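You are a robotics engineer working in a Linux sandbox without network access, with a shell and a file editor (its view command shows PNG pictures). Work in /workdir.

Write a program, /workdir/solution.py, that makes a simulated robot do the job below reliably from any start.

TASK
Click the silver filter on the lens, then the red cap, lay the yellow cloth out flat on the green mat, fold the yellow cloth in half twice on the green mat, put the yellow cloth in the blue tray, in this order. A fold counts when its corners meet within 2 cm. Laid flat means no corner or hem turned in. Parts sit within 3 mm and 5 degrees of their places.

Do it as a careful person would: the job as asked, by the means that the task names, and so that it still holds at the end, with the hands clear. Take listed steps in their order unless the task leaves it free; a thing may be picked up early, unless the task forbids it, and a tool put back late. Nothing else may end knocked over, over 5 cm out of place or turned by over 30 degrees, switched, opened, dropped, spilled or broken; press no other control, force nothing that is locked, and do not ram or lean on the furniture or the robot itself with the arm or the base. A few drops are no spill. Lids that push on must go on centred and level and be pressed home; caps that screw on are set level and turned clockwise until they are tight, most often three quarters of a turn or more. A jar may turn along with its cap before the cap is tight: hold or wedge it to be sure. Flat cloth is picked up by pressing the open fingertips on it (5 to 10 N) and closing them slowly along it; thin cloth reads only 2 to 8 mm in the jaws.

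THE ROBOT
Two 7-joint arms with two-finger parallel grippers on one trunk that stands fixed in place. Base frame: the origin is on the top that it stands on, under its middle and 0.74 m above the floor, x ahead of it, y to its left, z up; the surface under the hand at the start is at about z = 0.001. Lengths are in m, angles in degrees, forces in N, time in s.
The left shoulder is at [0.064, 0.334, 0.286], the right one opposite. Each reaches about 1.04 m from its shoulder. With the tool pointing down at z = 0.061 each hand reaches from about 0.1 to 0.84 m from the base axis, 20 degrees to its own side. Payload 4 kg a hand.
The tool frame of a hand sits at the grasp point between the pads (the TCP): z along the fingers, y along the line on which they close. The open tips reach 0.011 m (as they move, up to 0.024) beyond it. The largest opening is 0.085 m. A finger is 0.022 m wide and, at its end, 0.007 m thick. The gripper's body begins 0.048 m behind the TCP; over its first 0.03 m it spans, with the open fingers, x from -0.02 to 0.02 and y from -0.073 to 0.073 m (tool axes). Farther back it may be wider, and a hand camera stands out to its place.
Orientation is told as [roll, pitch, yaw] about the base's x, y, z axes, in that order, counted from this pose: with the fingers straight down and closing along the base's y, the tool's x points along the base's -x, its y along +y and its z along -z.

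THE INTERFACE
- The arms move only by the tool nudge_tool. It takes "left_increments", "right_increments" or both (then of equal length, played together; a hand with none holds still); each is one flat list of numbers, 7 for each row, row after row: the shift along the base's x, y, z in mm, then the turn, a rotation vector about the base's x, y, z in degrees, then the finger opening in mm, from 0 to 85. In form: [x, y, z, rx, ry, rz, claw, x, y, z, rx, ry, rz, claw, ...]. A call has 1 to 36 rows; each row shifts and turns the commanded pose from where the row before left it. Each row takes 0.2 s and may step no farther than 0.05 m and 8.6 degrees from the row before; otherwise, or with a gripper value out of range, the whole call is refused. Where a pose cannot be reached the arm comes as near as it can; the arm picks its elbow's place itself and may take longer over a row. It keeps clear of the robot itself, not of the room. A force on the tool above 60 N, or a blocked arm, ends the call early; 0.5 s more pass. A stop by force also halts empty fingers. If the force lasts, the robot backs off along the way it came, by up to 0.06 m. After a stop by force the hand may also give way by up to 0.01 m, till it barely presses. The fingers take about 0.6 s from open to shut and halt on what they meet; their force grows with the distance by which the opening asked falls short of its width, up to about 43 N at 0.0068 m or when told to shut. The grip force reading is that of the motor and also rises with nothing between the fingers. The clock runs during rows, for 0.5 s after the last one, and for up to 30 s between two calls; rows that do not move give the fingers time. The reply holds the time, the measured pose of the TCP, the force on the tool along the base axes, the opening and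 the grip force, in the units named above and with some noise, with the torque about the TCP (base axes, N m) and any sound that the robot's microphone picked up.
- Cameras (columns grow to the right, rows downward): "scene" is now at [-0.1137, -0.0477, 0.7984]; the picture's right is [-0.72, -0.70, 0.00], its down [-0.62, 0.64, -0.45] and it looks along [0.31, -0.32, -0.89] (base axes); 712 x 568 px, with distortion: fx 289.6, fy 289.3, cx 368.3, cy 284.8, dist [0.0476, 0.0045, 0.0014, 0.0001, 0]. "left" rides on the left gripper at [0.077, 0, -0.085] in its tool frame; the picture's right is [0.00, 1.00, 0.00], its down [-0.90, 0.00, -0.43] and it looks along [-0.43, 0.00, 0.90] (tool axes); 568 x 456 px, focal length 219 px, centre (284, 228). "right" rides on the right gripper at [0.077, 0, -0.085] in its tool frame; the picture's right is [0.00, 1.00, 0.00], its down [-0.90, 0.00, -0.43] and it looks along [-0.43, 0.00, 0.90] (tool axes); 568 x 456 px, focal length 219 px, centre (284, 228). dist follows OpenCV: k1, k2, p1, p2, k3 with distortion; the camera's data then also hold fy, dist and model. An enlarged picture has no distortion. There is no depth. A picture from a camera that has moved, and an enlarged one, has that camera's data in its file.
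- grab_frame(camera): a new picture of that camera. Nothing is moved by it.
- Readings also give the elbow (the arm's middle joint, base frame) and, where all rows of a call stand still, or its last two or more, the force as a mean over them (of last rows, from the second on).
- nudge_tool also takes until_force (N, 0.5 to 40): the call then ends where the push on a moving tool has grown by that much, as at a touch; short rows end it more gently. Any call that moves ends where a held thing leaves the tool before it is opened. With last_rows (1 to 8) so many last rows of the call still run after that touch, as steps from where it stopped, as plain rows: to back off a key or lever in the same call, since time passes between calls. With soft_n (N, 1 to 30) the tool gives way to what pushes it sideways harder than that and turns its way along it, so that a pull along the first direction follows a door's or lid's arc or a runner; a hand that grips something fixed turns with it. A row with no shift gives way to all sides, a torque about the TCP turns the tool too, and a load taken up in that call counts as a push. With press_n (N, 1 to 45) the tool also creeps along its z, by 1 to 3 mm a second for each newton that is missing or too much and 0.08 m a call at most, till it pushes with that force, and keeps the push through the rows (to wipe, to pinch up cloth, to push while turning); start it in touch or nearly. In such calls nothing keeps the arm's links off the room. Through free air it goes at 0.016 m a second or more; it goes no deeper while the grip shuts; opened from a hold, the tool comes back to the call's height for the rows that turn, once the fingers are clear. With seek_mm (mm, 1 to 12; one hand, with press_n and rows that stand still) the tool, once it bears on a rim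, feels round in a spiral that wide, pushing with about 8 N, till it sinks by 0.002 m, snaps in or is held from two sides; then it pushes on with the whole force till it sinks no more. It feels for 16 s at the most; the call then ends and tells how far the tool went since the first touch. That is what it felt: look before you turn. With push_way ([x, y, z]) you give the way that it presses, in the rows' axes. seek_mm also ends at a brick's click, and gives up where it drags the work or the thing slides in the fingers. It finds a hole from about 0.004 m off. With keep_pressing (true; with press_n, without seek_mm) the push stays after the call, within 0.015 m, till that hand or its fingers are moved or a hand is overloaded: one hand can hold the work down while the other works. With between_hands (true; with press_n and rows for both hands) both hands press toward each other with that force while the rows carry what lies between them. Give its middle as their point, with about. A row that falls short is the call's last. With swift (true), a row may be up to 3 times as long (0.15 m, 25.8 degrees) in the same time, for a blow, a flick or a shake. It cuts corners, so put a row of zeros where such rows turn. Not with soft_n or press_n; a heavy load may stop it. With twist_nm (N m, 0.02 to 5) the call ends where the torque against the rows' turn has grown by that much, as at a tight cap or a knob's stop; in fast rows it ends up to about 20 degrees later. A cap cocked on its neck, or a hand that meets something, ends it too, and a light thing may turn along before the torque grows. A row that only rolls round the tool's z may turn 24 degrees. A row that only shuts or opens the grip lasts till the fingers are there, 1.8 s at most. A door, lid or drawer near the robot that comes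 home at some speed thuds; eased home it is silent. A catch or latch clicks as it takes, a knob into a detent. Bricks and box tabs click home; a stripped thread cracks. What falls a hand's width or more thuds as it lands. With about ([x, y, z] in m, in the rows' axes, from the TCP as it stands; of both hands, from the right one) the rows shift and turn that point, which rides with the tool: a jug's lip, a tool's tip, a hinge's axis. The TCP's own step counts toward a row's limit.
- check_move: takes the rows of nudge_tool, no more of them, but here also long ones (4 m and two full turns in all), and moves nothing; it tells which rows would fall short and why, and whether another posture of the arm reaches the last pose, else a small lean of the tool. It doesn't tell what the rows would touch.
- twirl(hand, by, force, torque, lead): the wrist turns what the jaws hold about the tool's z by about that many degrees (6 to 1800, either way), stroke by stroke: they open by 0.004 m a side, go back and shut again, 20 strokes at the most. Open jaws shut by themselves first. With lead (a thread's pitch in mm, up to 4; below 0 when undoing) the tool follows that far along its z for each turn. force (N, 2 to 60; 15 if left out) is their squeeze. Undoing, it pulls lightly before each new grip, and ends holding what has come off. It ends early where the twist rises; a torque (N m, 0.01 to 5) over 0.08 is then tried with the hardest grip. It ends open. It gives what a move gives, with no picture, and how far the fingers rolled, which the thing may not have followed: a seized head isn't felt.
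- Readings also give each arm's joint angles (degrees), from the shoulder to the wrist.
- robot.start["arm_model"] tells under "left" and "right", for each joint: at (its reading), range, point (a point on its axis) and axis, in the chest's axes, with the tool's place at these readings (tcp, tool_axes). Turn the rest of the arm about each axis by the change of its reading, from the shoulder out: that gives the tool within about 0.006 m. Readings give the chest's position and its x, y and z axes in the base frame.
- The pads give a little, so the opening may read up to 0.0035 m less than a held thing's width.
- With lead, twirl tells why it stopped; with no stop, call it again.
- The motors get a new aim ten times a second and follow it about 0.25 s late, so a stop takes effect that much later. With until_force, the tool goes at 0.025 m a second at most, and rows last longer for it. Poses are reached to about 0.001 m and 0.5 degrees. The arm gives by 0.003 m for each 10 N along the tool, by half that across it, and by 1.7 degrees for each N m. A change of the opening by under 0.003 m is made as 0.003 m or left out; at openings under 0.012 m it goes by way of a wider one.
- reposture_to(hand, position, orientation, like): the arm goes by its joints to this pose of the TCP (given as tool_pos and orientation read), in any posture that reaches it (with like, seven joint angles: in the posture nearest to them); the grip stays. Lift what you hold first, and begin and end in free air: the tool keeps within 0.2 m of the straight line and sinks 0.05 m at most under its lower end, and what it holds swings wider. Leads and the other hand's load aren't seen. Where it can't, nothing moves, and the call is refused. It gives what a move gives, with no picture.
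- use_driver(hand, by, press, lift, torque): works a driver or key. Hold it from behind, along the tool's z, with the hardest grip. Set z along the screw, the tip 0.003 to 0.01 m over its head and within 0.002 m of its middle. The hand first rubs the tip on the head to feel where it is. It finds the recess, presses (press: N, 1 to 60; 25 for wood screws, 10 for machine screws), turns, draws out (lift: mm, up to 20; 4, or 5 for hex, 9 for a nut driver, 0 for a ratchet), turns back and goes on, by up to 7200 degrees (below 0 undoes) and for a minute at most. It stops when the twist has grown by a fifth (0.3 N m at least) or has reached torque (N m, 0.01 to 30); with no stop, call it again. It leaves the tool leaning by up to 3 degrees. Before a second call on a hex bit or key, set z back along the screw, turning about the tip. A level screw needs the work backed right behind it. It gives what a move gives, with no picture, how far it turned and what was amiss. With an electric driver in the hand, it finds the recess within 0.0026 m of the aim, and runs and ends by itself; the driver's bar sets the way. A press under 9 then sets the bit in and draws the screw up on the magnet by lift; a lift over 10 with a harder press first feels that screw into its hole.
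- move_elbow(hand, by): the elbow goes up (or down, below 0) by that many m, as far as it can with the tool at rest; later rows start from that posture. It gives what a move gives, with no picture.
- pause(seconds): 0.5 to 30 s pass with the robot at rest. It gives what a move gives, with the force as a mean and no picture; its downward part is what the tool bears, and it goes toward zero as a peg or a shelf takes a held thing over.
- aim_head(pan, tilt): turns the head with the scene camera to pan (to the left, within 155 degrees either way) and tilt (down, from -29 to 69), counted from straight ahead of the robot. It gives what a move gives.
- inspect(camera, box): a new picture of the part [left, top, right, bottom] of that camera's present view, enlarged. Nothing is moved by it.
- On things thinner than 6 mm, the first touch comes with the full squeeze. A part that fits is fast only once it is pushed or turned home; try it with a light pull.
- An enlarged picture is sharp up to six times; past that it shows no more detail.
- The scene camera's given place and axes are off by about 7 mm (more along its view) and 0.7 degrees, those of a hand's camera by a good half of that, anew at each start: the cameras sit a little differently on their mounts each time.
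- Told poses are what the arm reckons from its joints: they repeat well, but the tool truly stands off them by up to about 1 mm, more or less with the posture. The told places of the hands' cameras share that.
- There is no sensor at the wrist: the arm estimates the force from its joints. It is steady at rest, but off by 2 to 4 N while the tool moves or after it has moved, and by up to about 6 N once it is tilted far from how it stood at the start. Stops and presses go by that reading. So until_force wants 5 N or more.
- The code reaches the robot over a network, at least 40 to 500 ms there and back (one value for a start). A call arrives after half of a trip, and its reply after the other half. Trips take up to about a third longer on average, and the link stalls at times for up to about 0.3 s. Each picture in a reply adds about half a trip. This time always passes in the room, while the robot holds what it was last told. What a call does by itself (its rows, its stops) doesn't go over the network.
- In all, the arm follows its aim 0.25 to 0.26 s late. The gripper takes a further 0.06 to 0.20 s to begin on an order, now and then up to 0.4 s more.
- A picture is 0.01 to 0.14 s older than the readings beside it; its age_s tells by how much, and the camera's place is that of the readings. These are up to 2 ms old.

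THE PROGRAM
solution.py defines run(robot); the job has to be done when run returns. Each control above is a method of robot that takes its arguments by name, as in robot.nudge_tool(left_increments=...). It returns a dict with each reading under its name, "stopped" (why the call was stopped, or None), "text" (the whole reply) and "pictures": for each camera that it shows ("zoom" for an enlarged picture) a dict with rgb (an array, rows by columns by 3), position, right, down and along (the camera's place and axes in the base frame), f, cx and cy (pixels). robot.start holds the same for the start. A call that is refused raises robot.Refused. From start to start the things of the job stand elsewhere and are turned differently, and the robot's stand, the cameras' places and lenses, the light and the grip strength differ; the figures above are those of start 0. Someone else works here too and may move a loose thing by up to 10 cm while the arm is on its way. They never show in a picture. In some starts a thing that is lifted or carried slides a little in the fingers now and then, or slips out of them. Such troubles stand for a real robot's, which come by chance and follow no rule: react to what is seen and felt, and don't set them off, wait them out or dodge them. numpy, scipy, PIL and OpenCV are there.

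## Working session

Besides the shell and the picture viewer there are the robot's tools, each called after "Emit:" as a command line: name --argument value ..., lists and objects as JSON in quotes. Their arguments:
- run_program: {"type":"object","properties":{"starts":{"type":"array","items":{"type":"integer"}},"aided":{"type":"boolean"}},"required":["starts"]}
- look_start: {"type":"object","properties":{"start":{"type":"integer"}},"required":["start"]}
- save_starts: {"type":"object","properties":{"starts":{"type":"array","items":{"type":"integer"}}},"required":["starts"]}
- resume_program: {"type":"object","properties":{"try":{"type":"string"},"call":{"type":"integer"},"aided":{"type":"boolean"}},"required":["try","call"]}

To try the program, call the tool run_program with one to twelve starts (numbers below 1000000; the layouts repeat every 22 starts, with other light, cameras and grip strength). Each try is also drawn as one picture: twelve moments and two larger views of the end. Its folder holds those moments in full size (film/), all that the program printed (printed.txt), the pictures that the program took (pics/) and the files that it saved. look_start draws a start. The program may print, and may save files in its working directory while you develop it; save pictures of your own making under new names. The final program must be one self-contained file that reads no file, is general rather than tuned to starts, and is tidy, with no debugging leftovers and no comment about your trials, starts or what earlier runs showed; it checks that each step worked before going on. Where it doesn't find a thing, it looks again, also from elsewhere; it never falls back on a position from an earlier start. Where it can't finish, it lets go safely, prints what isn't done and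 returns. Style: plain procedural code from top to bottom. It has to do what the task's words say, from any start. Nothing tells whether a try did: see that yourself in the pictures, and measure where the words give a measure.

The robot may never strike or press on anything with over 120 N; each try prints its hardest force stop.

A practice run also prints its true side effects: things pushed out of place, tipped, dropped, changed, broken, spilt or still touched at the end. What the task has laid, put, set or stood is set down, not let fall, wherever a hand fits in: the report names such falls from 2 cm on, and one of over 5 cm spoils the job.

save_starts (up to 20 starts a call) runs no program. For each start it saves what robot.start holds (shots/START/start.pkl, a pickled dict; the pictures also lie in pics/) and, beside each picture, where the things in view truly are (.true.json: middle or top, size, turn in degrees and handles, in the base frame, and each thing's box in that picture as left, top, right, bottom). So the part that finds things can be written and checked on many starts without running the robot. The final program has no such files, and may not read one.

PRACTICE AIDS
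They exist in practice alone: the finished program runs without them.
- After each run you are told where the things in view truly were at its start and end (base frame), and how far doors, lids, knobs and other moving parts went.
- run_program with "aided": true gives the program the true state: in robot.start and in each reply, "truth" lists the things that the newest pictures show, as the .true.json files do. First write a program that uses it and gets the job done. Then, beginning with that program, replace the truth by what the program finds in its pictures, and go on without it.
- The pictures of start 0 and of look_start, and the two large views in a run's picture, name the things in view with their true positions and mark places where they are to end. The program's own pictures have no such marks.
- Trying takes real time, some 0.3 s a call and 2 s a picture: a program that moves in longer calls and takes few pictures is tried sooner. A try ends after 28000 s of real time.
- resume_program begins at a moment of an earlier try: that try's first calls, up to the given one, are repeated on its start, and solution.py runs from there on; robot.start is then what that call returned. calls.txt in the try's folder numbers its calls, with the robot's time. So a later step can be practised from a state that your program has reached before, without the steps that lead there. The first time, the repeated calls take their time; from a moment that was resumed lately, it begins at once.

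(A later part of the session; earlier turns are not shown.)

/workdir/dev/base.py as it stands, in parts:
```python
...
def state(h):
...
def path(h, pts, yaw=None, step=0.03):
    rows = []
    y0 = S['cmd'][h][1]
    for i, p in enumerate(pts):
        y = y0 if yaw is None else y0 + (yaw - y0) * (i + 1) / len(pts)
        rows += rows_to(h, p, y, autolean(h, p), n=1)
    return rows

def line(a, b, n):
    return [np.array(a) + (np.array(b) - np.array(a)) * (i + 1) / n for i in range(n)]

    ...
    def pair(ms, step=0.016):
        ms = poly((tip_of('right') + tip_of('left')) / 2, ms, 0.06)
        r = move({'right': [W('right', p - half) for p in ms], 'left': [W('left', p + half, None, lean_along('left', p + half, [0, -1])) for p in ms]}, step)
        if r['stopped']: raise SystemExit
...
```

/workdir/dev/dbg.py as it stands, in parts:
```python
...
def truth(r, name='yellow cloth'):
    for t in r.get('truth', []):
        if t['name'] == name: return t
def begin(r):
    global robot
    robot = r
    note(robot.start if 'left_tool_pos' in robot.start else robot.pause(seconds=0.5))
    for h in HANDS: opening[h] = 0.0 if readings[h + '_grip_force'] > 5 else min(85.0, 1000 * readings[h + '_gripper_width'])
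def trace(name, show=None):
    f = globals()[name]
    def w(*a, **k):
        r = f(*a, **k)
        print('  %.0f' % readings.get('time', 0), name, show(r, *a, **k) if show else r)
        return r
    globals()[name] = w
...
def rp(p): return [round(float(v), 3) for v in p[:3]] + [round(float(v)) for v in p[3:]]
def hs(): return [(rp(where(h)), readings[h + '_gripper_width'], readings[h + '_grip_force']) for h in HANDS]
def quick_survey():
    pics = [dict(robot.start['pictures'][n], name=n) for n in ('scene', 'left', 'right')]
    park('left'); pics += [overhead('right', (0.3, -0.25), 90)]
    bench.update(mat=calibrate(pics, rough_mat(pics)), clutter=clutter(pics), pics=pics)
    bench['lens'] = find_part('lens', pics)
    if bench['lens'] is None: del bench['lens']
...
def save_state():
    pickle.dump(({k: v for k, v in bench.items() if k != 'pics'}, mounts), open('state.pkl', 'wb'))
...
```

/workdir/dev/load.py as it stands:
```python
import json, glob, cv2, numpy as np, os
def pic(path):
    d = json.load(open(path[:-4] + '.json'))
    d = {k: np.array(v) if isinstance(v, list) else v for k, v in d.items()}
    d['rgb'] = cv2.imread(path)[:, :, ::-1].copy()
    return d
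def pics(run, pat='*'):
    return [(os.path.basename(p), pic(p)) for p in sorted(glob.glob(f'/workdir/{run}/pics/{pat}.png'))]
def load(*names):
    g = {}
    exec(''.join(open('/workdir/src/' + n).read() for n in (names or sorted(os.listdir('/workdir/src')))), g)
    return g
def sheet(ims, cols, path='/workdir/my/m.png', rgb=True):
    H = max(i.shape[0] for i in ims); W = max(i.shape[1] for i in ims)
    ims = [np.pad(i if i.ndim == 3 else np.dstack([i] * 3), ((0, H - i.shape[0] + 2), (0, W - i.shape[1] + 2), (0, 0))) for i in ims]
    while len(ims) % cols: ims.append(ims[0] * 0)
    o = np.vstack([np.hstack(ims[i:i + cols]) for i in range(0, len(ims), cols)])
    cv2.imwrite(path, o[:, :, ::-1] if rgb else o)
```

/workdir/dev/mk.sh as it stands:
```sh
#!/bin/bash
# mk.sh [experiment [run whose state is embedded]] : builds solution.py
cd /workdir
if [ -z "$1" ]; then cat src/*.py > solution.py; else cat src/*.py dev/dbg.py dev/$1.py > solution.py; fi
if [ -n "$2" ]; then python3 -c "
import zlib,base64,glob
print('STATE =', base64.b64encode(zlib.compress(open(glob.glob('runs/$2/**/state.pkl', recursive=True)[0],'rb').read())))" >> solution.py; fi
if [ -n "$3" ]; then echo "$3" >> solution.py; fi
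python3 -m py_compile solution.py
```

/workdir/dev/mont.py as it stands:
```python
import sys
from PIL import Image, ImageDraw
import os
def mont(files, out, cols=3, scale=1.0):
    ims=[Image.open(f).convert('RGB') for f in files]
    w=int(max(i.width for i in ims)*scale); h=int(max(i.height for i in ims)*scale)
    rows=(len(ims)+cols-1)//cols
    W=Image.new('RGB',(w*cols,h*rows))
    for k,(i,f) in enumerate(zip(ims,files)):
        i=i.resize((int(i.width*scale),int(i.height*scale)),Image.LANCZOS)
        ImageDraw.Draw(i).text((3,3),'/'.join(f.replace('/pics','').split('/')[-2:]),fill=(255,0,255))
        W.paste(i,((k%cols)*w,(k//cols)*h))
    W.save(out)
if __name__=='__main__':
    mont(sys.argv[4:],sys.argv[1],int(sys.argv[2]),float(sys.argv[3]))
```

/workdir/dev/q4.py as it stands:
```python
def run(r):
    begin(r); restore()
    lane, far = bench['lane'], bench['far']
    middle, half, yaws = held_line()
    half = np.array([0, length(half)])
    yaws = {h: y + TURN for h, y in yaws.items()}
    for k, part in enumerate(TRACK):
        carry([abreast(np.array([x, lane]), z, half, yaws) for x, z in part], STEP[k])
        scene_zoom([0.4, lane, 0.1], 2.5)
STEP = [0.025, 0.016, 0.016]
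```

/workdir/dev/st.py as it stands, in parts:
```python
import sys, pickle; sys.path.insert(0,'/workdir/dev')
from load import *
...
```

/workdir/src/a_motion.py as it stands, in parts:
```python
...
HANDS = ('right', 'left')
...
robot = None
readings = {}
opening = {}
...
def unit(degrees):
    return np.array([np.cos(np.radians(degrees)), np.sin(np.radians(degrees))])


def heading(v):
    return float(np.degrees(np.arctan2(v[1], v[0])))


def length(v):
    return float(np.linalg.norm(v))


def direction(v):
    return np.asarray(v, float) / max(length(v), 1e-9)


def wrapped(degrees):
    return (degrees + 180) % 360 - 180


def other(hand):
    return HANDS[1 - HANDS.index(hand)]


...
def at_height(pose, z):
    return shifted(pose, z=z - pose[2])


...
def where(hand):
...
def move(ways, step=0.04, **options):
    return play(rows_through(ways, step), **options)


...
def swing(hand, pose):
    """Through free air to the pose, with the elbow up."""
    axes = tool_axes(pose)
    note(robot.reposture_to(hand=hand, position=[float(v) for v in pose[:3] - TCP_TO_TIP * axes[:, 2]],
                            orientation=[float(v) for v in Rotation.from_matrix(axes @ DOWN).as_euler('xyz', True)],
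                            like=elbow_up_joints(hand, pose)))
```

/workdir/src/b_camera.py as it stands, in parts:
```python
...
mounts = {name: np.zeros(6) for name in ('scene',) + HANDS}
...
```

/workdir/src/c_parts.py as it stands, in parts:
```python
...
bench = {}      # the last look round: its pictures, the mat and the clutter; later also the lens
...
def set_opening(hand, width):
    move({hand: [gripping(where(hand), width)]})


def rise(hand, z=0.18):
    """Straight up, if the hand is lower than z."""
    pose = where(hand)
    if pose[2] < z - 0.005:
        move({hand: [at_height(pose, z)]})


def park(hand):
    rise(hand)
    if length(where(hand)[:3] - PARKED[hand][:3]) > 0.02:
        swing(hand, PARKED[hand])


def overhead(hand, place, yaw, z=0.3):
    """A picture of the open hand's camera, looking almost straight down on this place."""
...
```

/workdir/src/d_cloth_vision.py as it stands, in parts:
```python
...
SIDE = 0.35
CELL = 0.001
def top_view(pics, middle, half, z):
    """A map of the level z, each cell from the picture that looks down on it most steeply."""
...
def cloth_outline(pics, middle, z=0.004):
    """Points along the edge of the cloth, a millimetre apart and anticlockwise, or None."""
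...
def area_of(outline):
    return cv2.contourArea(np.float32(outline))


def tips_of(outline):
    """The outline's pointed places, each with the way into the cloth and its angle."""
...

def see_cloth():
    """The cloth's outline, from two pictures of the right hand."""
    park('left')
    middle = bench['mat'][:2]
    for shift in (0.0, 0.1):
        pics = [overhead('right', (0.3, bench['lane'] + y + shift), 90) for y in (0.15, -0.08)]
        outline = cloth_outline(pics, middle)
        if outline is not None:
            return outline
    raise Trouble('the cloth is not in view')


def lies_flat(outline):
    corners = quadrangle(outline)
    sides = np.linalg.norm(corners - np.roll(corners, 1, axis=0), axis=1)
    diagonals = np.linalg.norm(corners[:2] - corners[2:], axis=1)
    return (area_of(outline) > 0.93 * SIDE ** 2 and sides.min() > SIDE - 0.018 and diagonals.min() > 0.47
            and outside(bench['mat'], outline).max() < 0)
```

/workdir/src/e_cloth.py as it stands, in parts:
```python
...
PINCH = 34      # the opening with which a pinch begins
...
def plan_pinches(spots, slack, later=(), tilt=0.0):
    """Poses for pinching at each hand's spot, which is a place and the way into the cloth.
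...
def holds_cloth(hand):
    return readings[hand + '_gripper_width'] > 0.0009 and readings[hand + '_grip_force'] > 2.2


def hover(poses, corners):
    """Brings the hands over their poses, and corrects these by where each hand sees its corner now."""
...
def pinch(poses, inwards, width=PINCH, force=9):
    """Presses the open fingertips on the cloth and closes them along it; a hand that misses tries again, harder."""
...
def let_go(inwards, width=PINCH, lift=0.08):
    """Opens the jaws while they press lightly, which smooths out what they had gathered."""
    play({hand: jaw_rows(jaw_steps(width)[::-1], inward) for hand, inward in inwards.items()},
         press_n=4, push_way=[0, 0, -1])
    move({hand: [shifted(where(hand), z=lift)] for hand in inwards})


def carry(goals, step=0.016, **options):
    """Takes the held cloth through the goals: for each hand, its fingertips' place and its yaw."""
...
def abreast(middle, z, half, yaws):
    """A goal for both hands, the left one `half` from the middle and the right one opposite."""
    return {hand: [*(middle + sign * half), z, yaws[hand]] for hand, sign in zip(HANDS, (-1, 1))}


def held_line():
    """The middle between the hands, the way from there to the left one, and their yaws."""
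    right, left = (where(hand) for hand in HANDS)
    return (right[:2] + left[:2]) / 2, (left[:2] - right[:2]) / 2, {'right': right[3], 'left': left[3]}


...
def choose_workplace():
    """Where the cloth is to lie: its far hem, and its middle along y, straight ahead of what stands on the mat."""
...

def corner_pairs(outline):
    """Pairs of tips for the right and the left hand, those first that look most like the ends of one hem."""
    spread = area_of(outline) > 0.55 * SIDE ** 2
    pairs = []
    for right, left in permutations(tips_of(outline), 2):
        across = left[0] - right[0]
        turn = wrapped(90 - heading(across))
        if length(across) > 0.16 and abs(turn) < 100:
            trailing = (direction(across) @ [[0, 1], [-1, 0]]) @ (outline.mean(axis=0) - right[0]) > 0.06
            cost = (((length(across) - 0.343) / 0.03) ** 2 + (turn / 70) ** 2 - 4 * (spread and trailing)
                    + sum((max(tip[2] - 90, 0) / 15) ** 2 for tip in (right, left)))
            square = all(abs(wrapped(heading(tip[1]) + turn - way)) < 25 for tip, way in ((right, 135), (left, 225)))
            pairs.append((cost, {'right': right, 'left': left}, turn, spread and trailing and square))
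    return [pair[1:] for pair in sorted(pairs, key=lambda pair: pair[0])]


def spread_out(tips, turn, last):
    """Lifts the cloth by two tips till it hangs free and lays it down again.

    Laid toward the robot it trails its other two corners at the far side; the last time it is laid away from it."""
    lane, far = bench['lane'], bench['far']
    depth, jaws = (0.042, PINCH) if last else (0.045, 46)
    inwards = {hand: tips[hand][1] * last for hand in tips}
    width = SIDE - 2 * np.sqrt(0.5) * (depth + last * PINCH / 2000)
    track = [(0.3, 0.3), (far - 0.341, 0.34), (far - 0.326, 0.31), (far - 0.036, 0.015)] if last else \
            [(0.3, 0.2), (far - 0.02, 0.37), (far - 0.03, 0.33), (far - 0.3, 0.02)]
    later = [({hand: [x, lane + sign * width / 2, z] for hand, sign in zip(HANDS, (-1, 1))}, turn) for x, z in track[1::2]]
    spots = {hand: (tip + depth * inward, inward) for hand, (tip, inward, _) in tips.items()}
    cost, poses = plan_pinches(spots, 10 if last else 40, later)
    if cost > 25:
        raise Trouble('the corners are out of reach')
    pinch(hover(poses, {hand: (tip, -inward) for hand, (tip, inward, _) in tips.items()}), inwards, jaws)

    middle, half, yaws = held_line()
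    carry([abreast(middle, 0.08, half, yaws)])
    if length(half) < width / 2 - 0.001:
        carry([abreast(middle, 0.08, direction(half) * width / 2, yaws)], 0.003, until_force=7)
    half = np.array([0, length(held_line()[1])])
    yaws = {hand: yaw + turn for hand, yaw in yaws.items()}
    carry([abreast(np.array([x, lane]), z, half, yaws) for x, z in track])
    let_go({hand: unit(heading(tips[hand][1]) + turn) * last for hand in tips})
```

View /workdir/my/m.png

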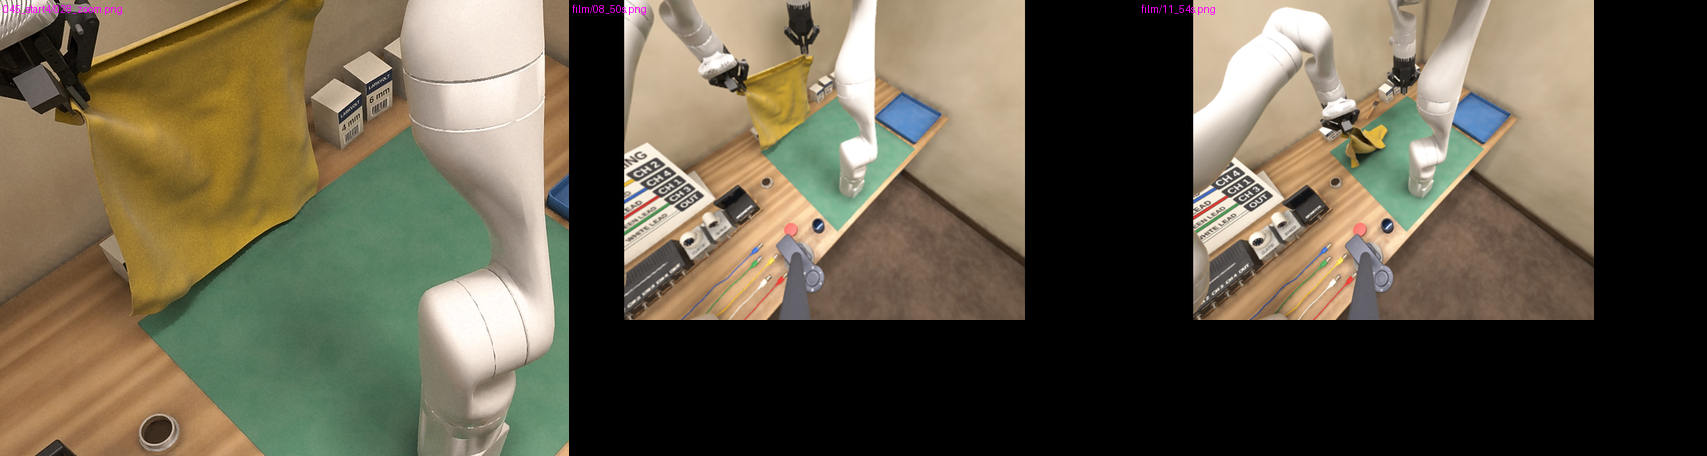

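```bash
cd /workdir && sed -i 's/half = np.array(\[0, length(half)\])/half = np.array([0, length(half) - 0.003])/' dev/q4.py && sed -i 's/^        scene_zoom/        print([(readings[h + "_force"], readings[h + "_gripper_width"], readings[h + "_grip_force"]) for h in HANDS]); scene_zoom/' dev/q4.py && dev/mk.sh q4 044_start18 "TURN=20; TRACK=[[(0.3,0.2),(0.49,0.37),(0.49,0.33)],[(0.26,0.2)],[(0.15,0.02)]]"; sed -n 15,20p runs/044_start18/calls.txt; sed -n 15,20p runs/044_start0/calls.txt
```

```text
15 35.1 s nudge_tool
16 43.4 s nudge_tool
17 45.7 s nudge_tool
18 47.4 s nudge_tool
19 55.8 s nudge_tool
20 61.3 s nudge_tool
15 31.5 s nudge_tool
16 45.0 s nudge_tool
17 47.3 s nudge_tool
18 49.4 s nudge_tool
19 57.7 s nudge_tool
20 63.8 s nudge_tool
```

Emit:
resume_program --try "runs/044_start18" --call 18 --aided true

```text
start 18: the program ran to its end; ended at 65 s after 7 calls; force stops 0; side effects: lens cloth is still touched; picture: runs/046_start18/film.png
truly, at the start (base frame, m): zoom lens middle [0.27, 0.001, 0.033], turned -32.0 degrees; silver filter middle [0.131, 0.046, 0.011], turned -63.0 degrees; red cap middle [0.123, -0.033, 0.007], turned 92.0 degrees; yellow cloth middle [0.273, -0.311, 0.012], its own corners [[0.165, -0.428, 0.015], [0.347, -0.512, 0.003], [0.32, -0.197, 0.003], [0.274, -0.104, 0.01]], 43% lying open; green mat top [0.228, -0.33, 0.002], turned 90.0 degrees; lens tray top [0.137, -0.74, 0.004], turned -87.0 degrees; white stock carton middle [0.558, -0.5, 0.038], turned -84.0 degrees; white stock carton middle [0.57, -0.578, 0.038], turned -93.0 degrees; white stock carton middle [0.563, -0.14, 0.03], turned -86.0 degrees; white stock carton middle [0.558, -0.656, 0.038], turned -88.0 degrees; dusting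 brush middle [0.548, -0.381, 0.004], turned -65.0 degrees; dust blower middle [0.568, -0.27, 0.063], turned 90.0 degrees; white stock carton middle [0.57, -0.734, 0.038], turned -99.0 degrees
truly, at the end (base frame, m): zoom lens middle [0.27, 0.001, 0.033], turned -32.0 degrees; silver filter middle [0.131, 0.046, 0.011], turned -63.0 degrees; red cap middle [0.123, -0.033, 0.007], turned 92.0 degrees; yellow cloth middle [0.268, -0.311, 0.011], its own corners [[0.141, -0.487, 0.008], [0.461, -0.449, 0.003], [0.35, -0.137, 0.004], [0.164, -0.177, 0.026]], 75% lying open; green mat top [0.228, -0.33, 0.002], turned 90.0 degrees; lens tray top [0.137, -0.74, 0.004], turned -87.0 degrees; blue tray middle [0.137, -0.74, 0.014], turned -87.0 degrees; yellow patch plug middle [0.068, 0.175, 0.008], turned -25.0 degrees; blue patch plug middle [0.138, 0.195, 0.008], turned -25.0 degrees; white stock carton middle [0.558, -0.5, 0.038], turned -84.0 degrees; red patch plug middle [-0.002, 0.185, 0.008], turned -25.0 degrees; dusting brush middle [0.548, -0.381, 0.004], turned -65.0 degrees; green patch plug middle [0.103, 0.22, 0.008], turned -25.0 degrees; white stock carton middle [0.563, -0.14, 0.03], turned -86.0 degrees; dust blower middle [0.568, -0.27, 0.063], turned 90.0 degrees; white stock carton middle [0.57, -0.578, 0.038], turned -93.0 degrees
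[([-0.5, 1.0, 1.5], 0.0019, 5.5), ([-0.1, 0.9, -1.0], 0.0027, 23.8)]
  TRUE [[0.485, -0.492, 0.322], [0.505, -0.462, 0.011], [0.435, -0.129, 0.067], [0.503, -0.176, 0.317]] 0.14 0.355
[([0.1, 1.3, 0.0], 0.0019, 5.7), ([1.4, -0.5, 1.0], 0.0027, 23.6)]
  TRUE [[0.255, -0.492, 0.193], [0.461, -0.449, 0.003], [0.351, -0.138, 0.004], [0.271, -0.174, 0.187]] 0.49 0.223
[([0.0, 0.0, 1.7], 0.0019, 5.4), ([-2.1, -0.4, 1.1], 0.0027, 23.7)]
  TRUE [[0.141, -0.487, 0.008], [0.461, -0.449, 0.003], [0.35, -0.137, 0.004], [0.164, -0.176, 0.026]] 0.75 0.046
```

```bash
cd /workdir && python3 dev/mont.py my/m.png 3 0.8 runs/046_start18/pics/*zoom.png
```

```text
(no output)
```

View /workdir/my/m.png

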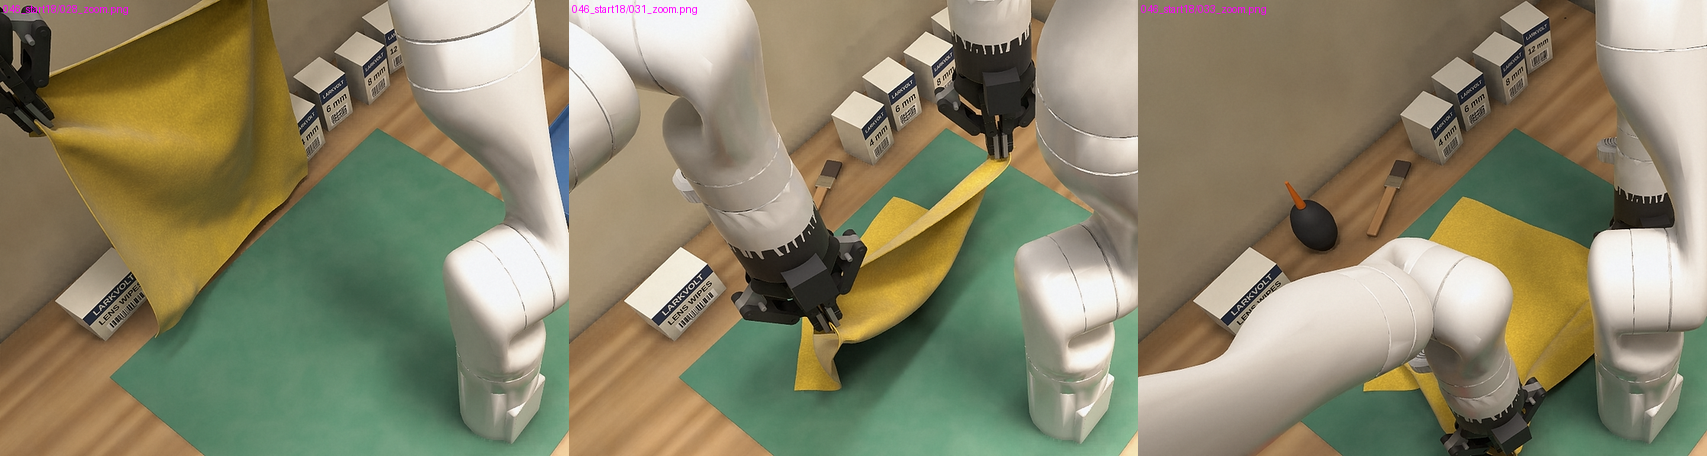

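```bash
cd /workdir && python3 - <<'E'
import re
p='src/d_cloth_vision.py'; s=open(p).read()
a=s.index('def see_cloth():'); b=s.index('def lies_flat')
s=s[:a]+'''def look_down(y):
    """A picture of the bench from this y to 0.3 m right of it."""
    hand = 'left' if y > 0 else 'right'
    park(other(hand))
    return overhead(hand, (0.3, y), 90)


def see_cloth():
    for offsets in ((0.16, -0.06), (0.38, 0.16, -0.06, -0.28)):
        pics = [look_down(bench['lane'] + offset) for offset in offsets]
        outline = cloth_outline(pics, (0.3, bench['lane']))
        if outline is not None and (len(offsets) > 2 or outline[:, 1].max() < bench['lane'] + 0.22):
            return outline
    raise Trouble('the cloth is not in view')


'''+s[b:]
open(p,'w').write(s)
p='src/e_cloth.py'; s=open(p).read()
s=s.replace('''    return readings[hand + '_gripper_width'] > 0.0009 and readings[hand + '_grip_force'] > 2.2''','''    return opening[hand] == 0 and readings[hand + '_gripper_width'] > 0.0012''')
a=s.index('def corner_pairs')
s=s[:a]+'''def corner_pairs(outline):
    """Pairs of tips for the right and the left hand, those first that look most like the ends of one hem.

    With each comes the turn that sets it across, and whether it is the far hem of a cloth that lies well open."""
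    spread = area_of(outline) > 0.55 * SIDE ** 2
    pairs = []
    for right, left in permutations(tips_of(outline), 2):
        across = left[0] - right[0]
        turn = wrapped(90 - heading(across))
        if length(across) > 0.16 and abs(turn) < 100:
            far = spread and abs(turn) < 45 and unit(-turn) @ (right[0] - outline.mean(axis=0)) > 0.06
            cost = (((length(across) - 0.34) / 0.035) ** 2 + (turn / 70) ** 2 - 6 * far
                    + sum((max(tip[2] - 90, 0) / 15) ** 2 for tip in (right, left)))
            square = all(abs(wrapped(heading(tip[1]) + turn - way)) < 25 and abs(tip[2] - 90) < 18
                         for tip, way in ((right, 135), (left, 225)))
            pairs.append((cost, {'right': right, 'left': left}, turn, far and square and 0.3 < length(across) < 0.365))
    return [pair[1:] for pair in sorted(pairs, key=lambda pair: pair[0])]


def laying_track(last):
    """The x and z of the hands as they lay the cloth; the first part is shallow, so that the mat combs the corners back."""
    far = bench['far']
    if last:
        return [(0.3, 0.3), (far - 0.341, 0.34), (far - 0.326, 0.31), (far - 0.036, 0.015)]
    return [(0.3, 0.2), (far + 0.015, 0.37), (far + 0.015, 0.33), (far - 0.21, 0.2), (max(far - 0.315, 0.125), 0.02)]


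def plan_spread(tips, turn, last):
    """Poses for pinching the two tips, or None; a tip that is hard to reach is taken further in."""
    slack, depths = (10, [0.042]) if last else (40, [0.045, 0.07, 0.095])
    spots = {}
    for hand, (tip, inward, _) in tips.items():
        for depth in depths:
            spots[hand] = tip + depth * inward, inward
            if plan_pinches({hand: spots[hand]}, slack)[0] < 4:
                break
    track = laying_track(last)
    later = [({hand: [x, bench['lane'] + sign * 0.135, z] for hand, sign in zip(HANDS, (-1, 1))}, turn)
             for x, z in (track[1], track[-1])]
    cost, poses = plan_pinches(spots, slack, later)
    return poses if cost < 20 else None


def spread_out(tips, turn, last, poses):
    """Lifts the cloth by two tips till it hangs free and lays it down again.

    Laid toward the robot it trails its other two corners at the far side; the last time it is laid away from it."""
    inwards = {hand: tips[hand][1] * last for hand in tips}
    pinch(hover(poses, {hand: (tip, -inward) for hand, (tip, inward, _) in tips.items()}), inwards, PINCH if last else 46)

    middle, half, yaws = held_line()
    carry([abreast(middle, 0.08, half, yaws)])
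    taut = 0.134 if last else 0.144
    if length(half) < taut:
        carry([abreast(middle, 0.08, direction(half) * taut, yaws)], 0.003, until_force=7)
    half = np.array([0, length(held_line()[1]) - (0.001 if last else 0.003)])
    yaws = {hand: yaw + turn for hand, yaw in yaws.items()}
    carry([abreast(np.array([x, bench['lane']]), z, half, yaws) for x, z in laying_track(last)])
    let_go({hand: unit(heading(tips[hand][1]) + turn) * last for hand in tips})


def put_cloth_down():
    """After a mishap: a hand that still holds the cloth draws it out along the mat and lets go."""
    holding = [hand for hand in HANDS if holds_cloth(hand)]
    if len(holding) == 1 and where(holding[0])[2] > 0.03:
        hand = holding[0]
        set_opening(other(hand), PINCH)
        park(other(hand))
        side = 1 if hand == 'left' else -1
        track = [(-0.1, max(where(hand)[2], 0.3)), (0.05, 0.15), (0.2, 0.02)]
        try:
            carry([{hand: [0.32, bench['lane'] + side * y, z, where(hand)[3]]} for y, z in track])
        except Trouble:
            holding = []
    if holding:
        move({hand: [at_height(where(hand), 0.015)] for hand in holding}, 0.02)
        let_go({hand: np.zeros(2) for hand in holding})
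    for hand in HANDS:
        set_opening(hand, max(opening[hand], PINCH))
        rise(hand)


def flatten():
    for _ in range(10):
        outline = see_cloth()
        if lies_flat(outline):
            return outline
        plans = ((*pair, plan_spread(*pair)) for pair in corner_pairs(outline)[:6])
        plan = next((plan for plan in plans if plan[-1]), None)
        if plan is None:
            raise Trouble('the corners are out of reach')
        try:
            spread_out(*plan)
        except Trouble:
            put_cloth_down()
    raise Trouble('the cloth does not lie flat')
'''
open(p,'w').write(s)
E
cat >> dev/dbg.py <<'E'
_T = Trouble
class Trouble(_T):
    def __init__(s, m):
        super().__init__(m); print('  TROUBLE %.0f' % readings.get('time', 0), m, hs())
def watch_flatten():
    def sc(O):
        t = truth(robot.grab_frame(camera='scene'))
        pickle.dump(O, open('o%03d.pkl' % readings['time'], 'wb'))
        return 'area %.2f' % (area_of(O) / SIDE ** 2), t and (t['lies_open'], [[round(1000 * v) for v in c] for c in t['own_corners']])
    trace('see_cloth', lambda r: sc(r))
    trace('plan_spread', lambda r, tips, turn, last: ([(*(1000 * t[0]).round().astype(int).tolist(), round(t[2])) for t in tips.values()], round(turn), bool(last), r and [rp(p)[3:] for p in r.values()]))
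    trace('pinch', lambda r, *a, **k: [readings[h + '_gripper_width'] for h in HANDS])
E
cat > dev/q3.py <<'E'
def run(r):
    begin(r); watch_flatten()
    quick_survey(); choose_workplace(); save_state()
    _s = see_cloth; n = [0]
    def limited():
        n[0] += 1
        O = _s()
        if n[0] > 4 and not lies_flat(O): raise KeyError
        return O
    globals()['see_cloth'] = limited
    try: flatten(); print('FLAT')
    except (KeyError, _T): print('NOT FLAT')
E
dev/mk.sh q3
```

```text
(no output)
```

Emit:
run_program --starts '[1,15,18,21]' --aided true

```text
start 1: the program ran to its end; ended at 383 s after 109 calls; force stops 0; side effects: none; picture: runs/047_start1/film.png
truly, at the start (base frame, m): zoom lens middle [0.279, -0.128, 0.033], turned 11.0 degrees; silver filter middle [0.104, -0.129, 0.011], turned -93.0 degrees; red cap middle [0.191, -0.051, 0.007], turned -89.0 degrees; yellow cloth middle [0.192, -0.42, 0.012], its own corners [[0.036, -0.458, 0.015], [0.142, -0.629, 0.003], [0.293, -0.351, 0.003], [0.306, -0.248, 0.01]], 43% lying open; green mat top [0.228, -0.43, 0.002], turned 90.0 degrees; lens tray top [0.116, -0.829, 0.004], turned -92.0 degrees; white stock carton middle [0.563, -0.24, 0.03], turned -86.0 degrees; dust blower middle [0.568, -0.37, 0.063], turned 90.0 degrees; white stock carton middle [0.558, -0.6, 0.038], turned -84.0 degrees; dusting brush middle [0.549, -0.481, 0.004], turned -65.0 degrees; wiring chart middle [0.517, 0.315, 0.133], turned -90.0 degrees; white stock carton middle [0.57, -0.678, 0.038], turned -93.0 degrees
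truly, at the end (base frame, m): zoom lens middle [0.279, -0.128, 0.033], turned 11.0 degrees; silver filter middle [0.104, -0.129, 0.011], turned -93.0 degrees; red cap middle [0.191, -0.051, 0.007], turned -89.0 degrees; yellow cloth middle [0.318, -0.387, 0.005], its own corners [[0.147, -0.571, 0.003], [0.466, -0.545, 0.003], [0.453, -0.207, 0.004], [0.148, -0.231, 0.003]], 87% lying open; green mat top [0.228, -0.43, 0.002], turned 90.0 degrees; lens tray top [0.116, -0.829, 0.004], turned -92.0 degrees; wiring chart middle [0.517, 0.315, 0.133], turned -90.0 degrees; dust blower middle [0.568, -0.37, 0.063], turned 90.0 degrees; dusting brush middle [0.549, -0.481, 0.004], turned -65.0 degrees; white stock carton middle [0.558, -0.6, 0.038], turned -84.0 degrees; blue patch plug middle [0.138, 0.095, 0.008], turned -25.0 degrees; white stock carton middle [0.563, -0.24, 0.03], turned -86.0 degrees; green patch plug middle [0.103, 0.12, 0.008], turned -25.0 degrees
  15 see_cloth ('area 0.43', (0.43, [[36, -458, 15], [142, -629, 3], [293, -351, 3], [306, -248, 10]]))
  15 plan_spread ([(34, -456, 89), (307, -249, 83)], 53, False, [[83, 3, 22], [114, 0, 0]])
  61 pinch [0.0031, 0.0031]
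  120 see_cloth ('area 0.73', (0.71, [[159, -549, 3], [453, -514, 3], [331, -228, 4], [180, -223, 18]]))
  120 plan_spread ([(451, -516, 105), (334, -230, 103)], -22, False, [[233, 0, 0], [182, 0, 0]])
  157 pinch [0.0017, 0.0037]
   ! 158.4 ['stopped in row 3 (right hand): the held thing left the tool; the commanded pose is now the measured one']
  TROUBLE 158 the cloth has slipped from the fingers [([0.416, -0.485, 0.032, 233, 0, 0], 0.0, 0.1), ([0.333, -0.271, 0.028, 182, 0, 0], 0.0027, 6.8)]
  197 see_cloth ('area 0.69', (0.67, [[160, -549, 3], [443, -486, 3], [314, -237, 4], [195, -222, 21]]))
  197 plan_spread ([(147, -553, 88), (135, -236, 92)], -2, False, [[149, -7, 4], [258, 0, 0]])
  247 pinch [0.0027, 0.0031]
  305 see_cloth ('area 0.61', (0.59, [[157, -531, 3], [381, -495, 3], [276, -186, 3], [161, -221, 35]]))
  305 plan_spread ([(382, -496, 102), (276, -188, 103)], -19, True, [[243, 0, 0], [-15, -8, 2]])
  332 pinch [0.0024, 0.0027]
  381 see_cloth ('area 0.89', (0.87, [[147, -571, 3], [466, -545, 3], [453, -207, 4], [148, -231, 3]]))
NOT FLAT

start 15: the program ran to its end; ended at 117 s after 52 calls; force stops 0; side effects: none; picture: runs/047_start15/film.png
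truly, at the start (base frame, m): zoom lens middle [0.247, -0.045, 0.034], turned 142.0 degrees; silver filter middle [0.051, 0.086, 0.011], turned 100.0 degrees; red cap middle [0.146, 0.046, 0.007], turned -160.0 degrees; yellow cloth middle [0.268, -0.36, 0.012], its own corners [[0.114, -0.404, 0.015], [0.227, -0.571, 0.003], [0.367, -0.287, 0.003], [0.376, -0.183, 0.011]], 43% lying open; green mat top [0.228, -0.33, 0.002], turned 90.0 degrees; lens tray top [0.156, -0.736, 0.004], turned -89.0 degrees; white stock carton middle [0.558, -0.5, 0.038], turned -84.0 degrees; white stock carton middle [0.57, -0.578, 0.038], turned -93.0 degrees; white stock carton middle [0.563, -0.14, 0.03], turned -86.0 degrees; white stock carton middle [0.558, -0.656, 0.038], turned -88.0 degrees; dust blower middle [0.568, -0.27, 0.063], turned 90.0 degrees; dusting brush middle [0.548, -0.381, 0.004], turned -65.0 degrees; white stock carton middle [0.57, -0.734, 0.038], turned -99.0 degrees
truly, at the end (base frame, m): zoom lens middle [0.247, -0.045, 0.034], turned 142.0 degrees; silver filter middle [0.051, 0.086, 0.011], turned 100.0 degrees; red cap middle [0.146, 0.046, 0.007], turned -160.0 degrees; yellow cloth middle [0.268, -0.36, 0.012], its own corners [[0.114, -0.404, 0.015], [0.227, -0.571, 0.003], [0.367, -0.287, 0.003], [0.376, -0.183, 0.011]], 43% lying open; green mat top [0.228, -0.33, 0.002], turned 90.0 degrees; lens tray top [0.156, -0.736, 0.004], turned -89.0 degrees; wiring chart middle [0.517, 0.415, 0.133], turned -90.0 degrees; white stock carton middle [0.558, -0.5, 0.038], turned -84.0 degrees; dusting brush middle [0.548, -0.381, 0.004], turned -65.0 degrees; blue patch plug middle [0.138, 0.195, 0.008], turned -25.0 degrees; dust blower middle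 [0.568, -0.27, 0.063], turned 90.0 degrees; green patch plug middle [0.103, 0.22, 0.008], turned -25.0 degrees; white stock carton middle [0.57, -0.578, 0.038], turned -93.0 degrees; yellow patch plug middle [0.068, 0.175, 0.008], turned -25.0 degrees
  13 see_cloth ('area 0.43', (0.43, [[114, -404, 15], [227, -571, 3], [367, -287, 3], [376, -183, 11]]))
  13 plan_spread ([(111, -405, 96), (377, -185, 80)], 50, False, [[100, -5, 28], [115, 0, 0]])
  TROUBLE 23 the cloth has been moved [([0.165, -0.46, 0.108, 100, -5, 28], 0.0853, 0.0), ([0.33, 0.28, 0.33, 90, 0, 0], 0.0853, 0.1)]
  38 see_cloth ('area 0.43', (0.43, [[114, -404, 15], [227, -571, 3], [367, -287, 3], [376, -183, 11]]))
  38 plan_spread ([(111, -405, 96), (377, -185, 82)], 50, False, [[100, -5, 28], [116, 0, 0]])
  TROUBLE 50 the cloth has been moved [([0.166, -0.461, 0.108, 100, -5, 28], 0.0853, 0.1), ([0.33, 0.28, 0.33, 90, 0, 0], 0.0853, 0.1)]
  65 see_cloth ('area 0.43', (0.43, [[114, -404, 15], [227, -571, 3], [367, -287, 3], [376, -183, 11]]))
  65 plan_spread ([(110, -404, 93), (377, -185, 82)], 51, False, [[98, -4, 28], [116, 0, 0]])
  TROUBLE 75 the cloth has been moved [([0.163, -0.461, 0.108, 98, -4, 28], 0.0853, 0.0), ([0.33, 0.28, 0.33, 90, 0, 0], 0.0853, 0.0)]
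  90 see_cloth ('area 0.43', (0.43, [[114, -404, 15], [227, -571, 3], [367, -287, 3], [376, -183, 11]]))
  90 plan_spread ([(110, -404, 93), (377, -185, 82)], 51, False, [[98, -4, 28], [117, 0, 0]])
  TROUBLE 101 the cloth has been moved [([0.164, -0.461, 0.108, 98, -4, 28], 0.0853, 0.0), ([0.33, 0.28, 0.33, 90, 0, 0], 0.0853, 0.2)]
  116 see_cloth ('area 0.43', (0.43, [[114, -404, 15], [227, -571, 3], [367, -287, 3], [376, -183, 11]]))
NOT FLAT

start 18: the program ran to its end; ended at 425 s after 139 calls; force stops 0; side effects: none; picture: runs/047_start18/film.png
truly, at the start (base frame, m): zoom lens middle [0.27, 0.001, 0.033], turned -32.0 degrees; silver filter middle [0.131, 0.046, 0.011], turned -63.0 degrees; red cap middle [0.123, -0.033, 0.007], turned 92.0 degrees; yellow cloth middle [0.273, -0.311, 0.012], its own corners [[0.165, -0.428, 0.015], [0.347, -0.512, 0.003], [0.32, -0.197, 0.003], [0.274, -0.104, 0.01]], 43% lying open; green mat top [0.228, -0.33, 0.002], turned 90.0 degrees; lens tray top [0.137, -0.74, 0.004], turned -87.0 degrees; white stock carton middle [0.558, -0.5, 0.038], turned -84.0 degrees; white stock carton middle [0.57, -0.578, 0.038], turned -93.0 degrees; white stock carton middle [0.563, -0.14, 0.03], turned -86.0 degrees; white stock carton middle [0.558, -0.656, 0.038], turned -88.0 degrees; dusting brush middle [0.548, -0.381, 0.004], turned -65.0 degrees; dust blower middle [0.568, -0.27, 0.063], turned 90.0 degrees; white stock carton middle [0.57, -0.734, 0.038], turned -99.0 degrees
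truly, at the end (base frame, m): zoom lens middle [0.27, 0.001, 0.033], turned -32.0 degrees; silver filter middle [0.131, 0.046, 0.011], turned -63.0 degrees; red cap middle [0.123, -0.033, 0.007], turned 92.0 degrees; yellow cloth middle [0.281, -0.305, 0.012], its own corners [[0.445, -0.426, 0.003], [0.211, -0.451, 0.007], [0.265, -0.23, 0.003], [0.33, -0.097, 0.003]], 52% lying open; green mat top [0.228, -0.33, 0.002], turned 90.0 degrees; lens tray top [0.137, -0.74, 0.004], turned -87.0 degrees; wiring chart middle [0.517, 0.415, 0.133], turned -90.0 degrees; blue tray middle [0.137, -0.74, 0.014], turned -87.0 degrees; white stock carton middle [0.558, -0.656, 0.038], turned -88.0 degrees; white stock carton middle [0.57, -0.578, 0.038], turned -93.0 degrees; white stock carton middle [0.558, -0.5, 0.038], turned -84.0 degrees; blue patch plug middle [0.138, 0.195, 0.008], turned -25.0 degrees; white stock carton middle [0.57, -0.734, 0.038], turned -99.0 degrees; green patch plug middle [0.103, 0.22, 0.008], turned -25.0 degrees; yellow patch plug middle [0.068, 0.175, 0.008], turned -25.0 degrees
  44 see_cloth ('area 0.44', (0.43, [[165, -428, 15], [347, -512, 3], [320, -197, 3], [274, -104, 10]]))
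  44 plan_spread ([(161, -426, 96), (278, -106, 81)], 20, False, [[116, -8, 16], [-38, 0, 0]])
  73 pinch [0.0032, 0.0065]
  153 see_cloth ('area 0.83', (0.8, [[135, -495, 3], [447, -444, 3], [380, -99, 4], [186, -177, 10]]))
  153 plan_spread ([(448, -444, 106), (381, -98, 94)], -11, True, [[236, 0, 0], [-31, 0, 0]])
  178 pinch [0.0019, 0.0024]
   ! 183.4 ['stopped in row 14 (left hand): the held thing left the tool; the commanded pose is now the measured one']
  TROUBLE 183 the cloth has slipped from the fingers [([0.33, -0.447, 0.23, 229, 0, 0], 0.0019, 23.3), ([0.315, -0.183, 0.23, -38, 0, 0], 0.0003, 0.0)]
  229 see_cloth ('area 0.29', (0.29, [[301, -396, 3], [328, -522, 6], [384, -257, 3], [327, -249, 4]]))
  229 plan_spread ([(354, -535, 118), (327, -198, 95)], -5, False, [[239, 0, 0], [-21, 0, 0]])
  264 pinch [0.0032, 0.0027]
  314 see_cloth ('area 0.60', (0.57, [[392, -443, 3], [152, -491, 5], [236, -195, 36], [251, -122, 3]]))
  314 plan_spread ([(390, -444, 101), (254, -123, 103)], -23, True, [[239, 0, 0], [-16, 0, 0]])
  340 pinch [0.0024, 0.0032]
  TROUBLE 342 the cloth has slipped from the fingers [([0.34, -0.415, 0.077, 239, 0, 0], 0.0011, 23.7), ([0.237, -0.18, 0.075, -16, 0, 0], 0.0032, 5.1)]
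  423 see_cloth ('area 0.54', (0.52, [[445, -426, 3], [211, -451, 7], [265, -230, 3], [330, -97, 3]]))
NOT FLAT

start 21: the program ran to its end; ended at 289 s after 97 calls; force stops 0; side effects: none; picture: runs/047_start21/film.png
truly, at the start (base frame, m): zoom lens middle [0.221, -0.414, 0.033], turned -91.0 degrees; silver filter middle [0.351, -0.466, 0.011], turned 24.0 degrees; red cap middle [0.262, -0.517, 0.007], turned 67.0 degrees; yellow cloth middle [0.142, -0.064, 0.012], its own corners [[0.24, 0.064, 0.015], [0.051, 0.131, 0.003], [0.105, -0.181, 0.003], [0.16, -0.269, 0.011]], 43% lying open; green mat top [0.172, -0.07, 0.002], turned -90.0 degrees; lens tray top [0.306, 0.344, 0.004], turned 88.0 degrees; red patch plug middle [0.402, -0.585, 0.008], turned 155.0 degrees; white patch plug middle [0.367, -0.63, 0.008], turned 155.0 degrees; yellow patch plug middle [0.332, -0.575, 0.008], turned 155.0 degrees; green patch plug middle [0.297, -0.62, 0.008], turned 155.0 degrees; blue patch plug middle [0.262, -0.595, 0.008], turned 155.0 degrees
truly, at the end (base frame, m): zoom lens middle [0.221, -0.414, 0.033], turned -91.0 degrees; silver filter middle [0.351, -0.466, 0.011], turned 24.0 degrees; red cap middle [0.262, -0.517, 0.007], turned 67.0 degrees; yellow cloth middle [0.199, 0.111, 0.013], its own corners [[0.086, 0.161, 0.004], [0.38, 0.146, 0.003], [0.12, 0.02, 0.003], [0.21, 0.014, 0.003]], 29% lying open; green mat top [0.172, -0.07, 0.002], turned -90.0 degrees; lens tray top [0.306, 0.344, 0.004], turned 88.0 degrees; blue tray middle [0.306, 0.344, 0.014], turned 88.0 degrees
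  32 see_cloth ('area 0.45', (0.43, [[240, 64, 15], [51, 131, 3], [105, -181, 3], [160, -269, 11]]))
  32 plan_spread ([(156, -271, 87), (236, 64, 104)], 13, False, [[348, -23, 5], [124, 0, 0]])
  85 pinch [0.004, 0.0027]
  137 see_cloth ('area 0.69', (0.66, [[140, 160, 4], [377, 117, 3], [269, -214, 3], [117, -181, 24]]))
  137 plan_spread ([(274, -222, 105), (373, 118, 105)], 16, True, [[203, -2, -1], [125, 0, 0]])
  167 pinch [0.0015, 0.002]
  TROUBLE 184 the cloth has slipped from the fingers [([0.378, -0.136, 0.015, 219, 0, 0], 0.0, 27.1), ([0.377, 0.13, 0.015, 141, 0, 0], 0.002, 33.8)]
  216 see_cloth ('area 0.30', (0.29, [[86, 161, 4], [380, 146, 3], [120, 20, 3], [210, 14, 3]]))
  216 plan_spread ([(46, 53, 72), (390, 110, 99)], 81, False, [[276, 1, -10], [62, 0, 0]])
  TROUBLE 228 the cloth has been moved [([0.085, 0.094, 0.12, 277, 1, -10], 0.0853, 0.1), ([0.33, 0.28, 0.33, 90, 0, 0], 0.0848, 0.1)]
  251 see_cloth ('area 0.30', (0.29, [[86, 161, 4], [380, 146, 3], [120, 20, 3], [210, 14, 3]]))
  251 plan_spread ([(47, 51, 71), (386, 105, 99)], 81, False, [[280, 1, -8], [48, 0, 0]])
  TROUBLE 264 the cloth has been moved [([0.083, 0.091, 0.121, 280, 1, -8], 0.0853, 0.1), ([0.33, 0.28, 0.33, 90, 0, 0], 0.0848, 0.0)]
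  287 see_cloth ('area 0.30', (0.29, [[86, 161, 4], [380, 146, 3], [120, 20, 3], [210, 14, 3]]))
NOT FLAT
```

```bash
cd /workdir && cat > dev/t7.py <<'E'
import sys; sys.path.insert(0,'/workdir/dev')
from load import *
import pickle
g=load(); globals().update(g)
ims=[]
for run in sys.argv[3:]:
    st=glob.glob(f'runs/{run}/**/state.pkl',recursive=True)
    b,m=pickle.load(open(st[0],'rb')); mounts.update(m)
    P=[dict(p,name=n[4:-4]) for n,p in pics('runs/'+run) if n[4:-4] in ('right','left') and not n.startswith('000')]
    P=[p for p in P if p['position'][2]>0.3 and abs(p['position'][0]-0.3)<0.02]
    for a,c in zip(P,P[1:]):
        if abs(a['position'][1]-b['lane']-0.125)<0.02 and abs(c['position'][1]-b['lane']+0.095)<0.02:
            pts,v=top_view([a,c],(0.28,b['lane']),0.26,0.004); v=v.astype(np.uint8).copy()
            O=cloth_outline([a,c],(0.3,b['lane']))
            px=lambda p: tuple(np.int32((np.array(p[:2])-pts[0,0,:2])/CELL+0.5))
            if O is not None:
                for p,d,an in tips_of(O): cv2.line(v,px(p),px(p+0.03*d),(255,0,0),1)
            v=cv2.resize(v[::-1,40:-10],None,fx=float(sys.argv[2]),fy=float(sys.argv[2]),interpolation=cv2.INTER_AREA)
            cv2.putText(v,run[:3]+' '+run[9:],(3,14),0,0.45,(255,255,255)); ims.append(v)
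sheet(ims,int(sys.argv[1]))
E
python3 dev/t7.py 5 0.75 047_start1 047_start18 047_start21; python3 dev/mont.py my/m2.png 3 0.8 $(ls runs/047_start15/pics/*zoom.png | head -1) $(ls runs/047_start21/pics/*zoom.png | tail -1)
```

```text
(no output)
```

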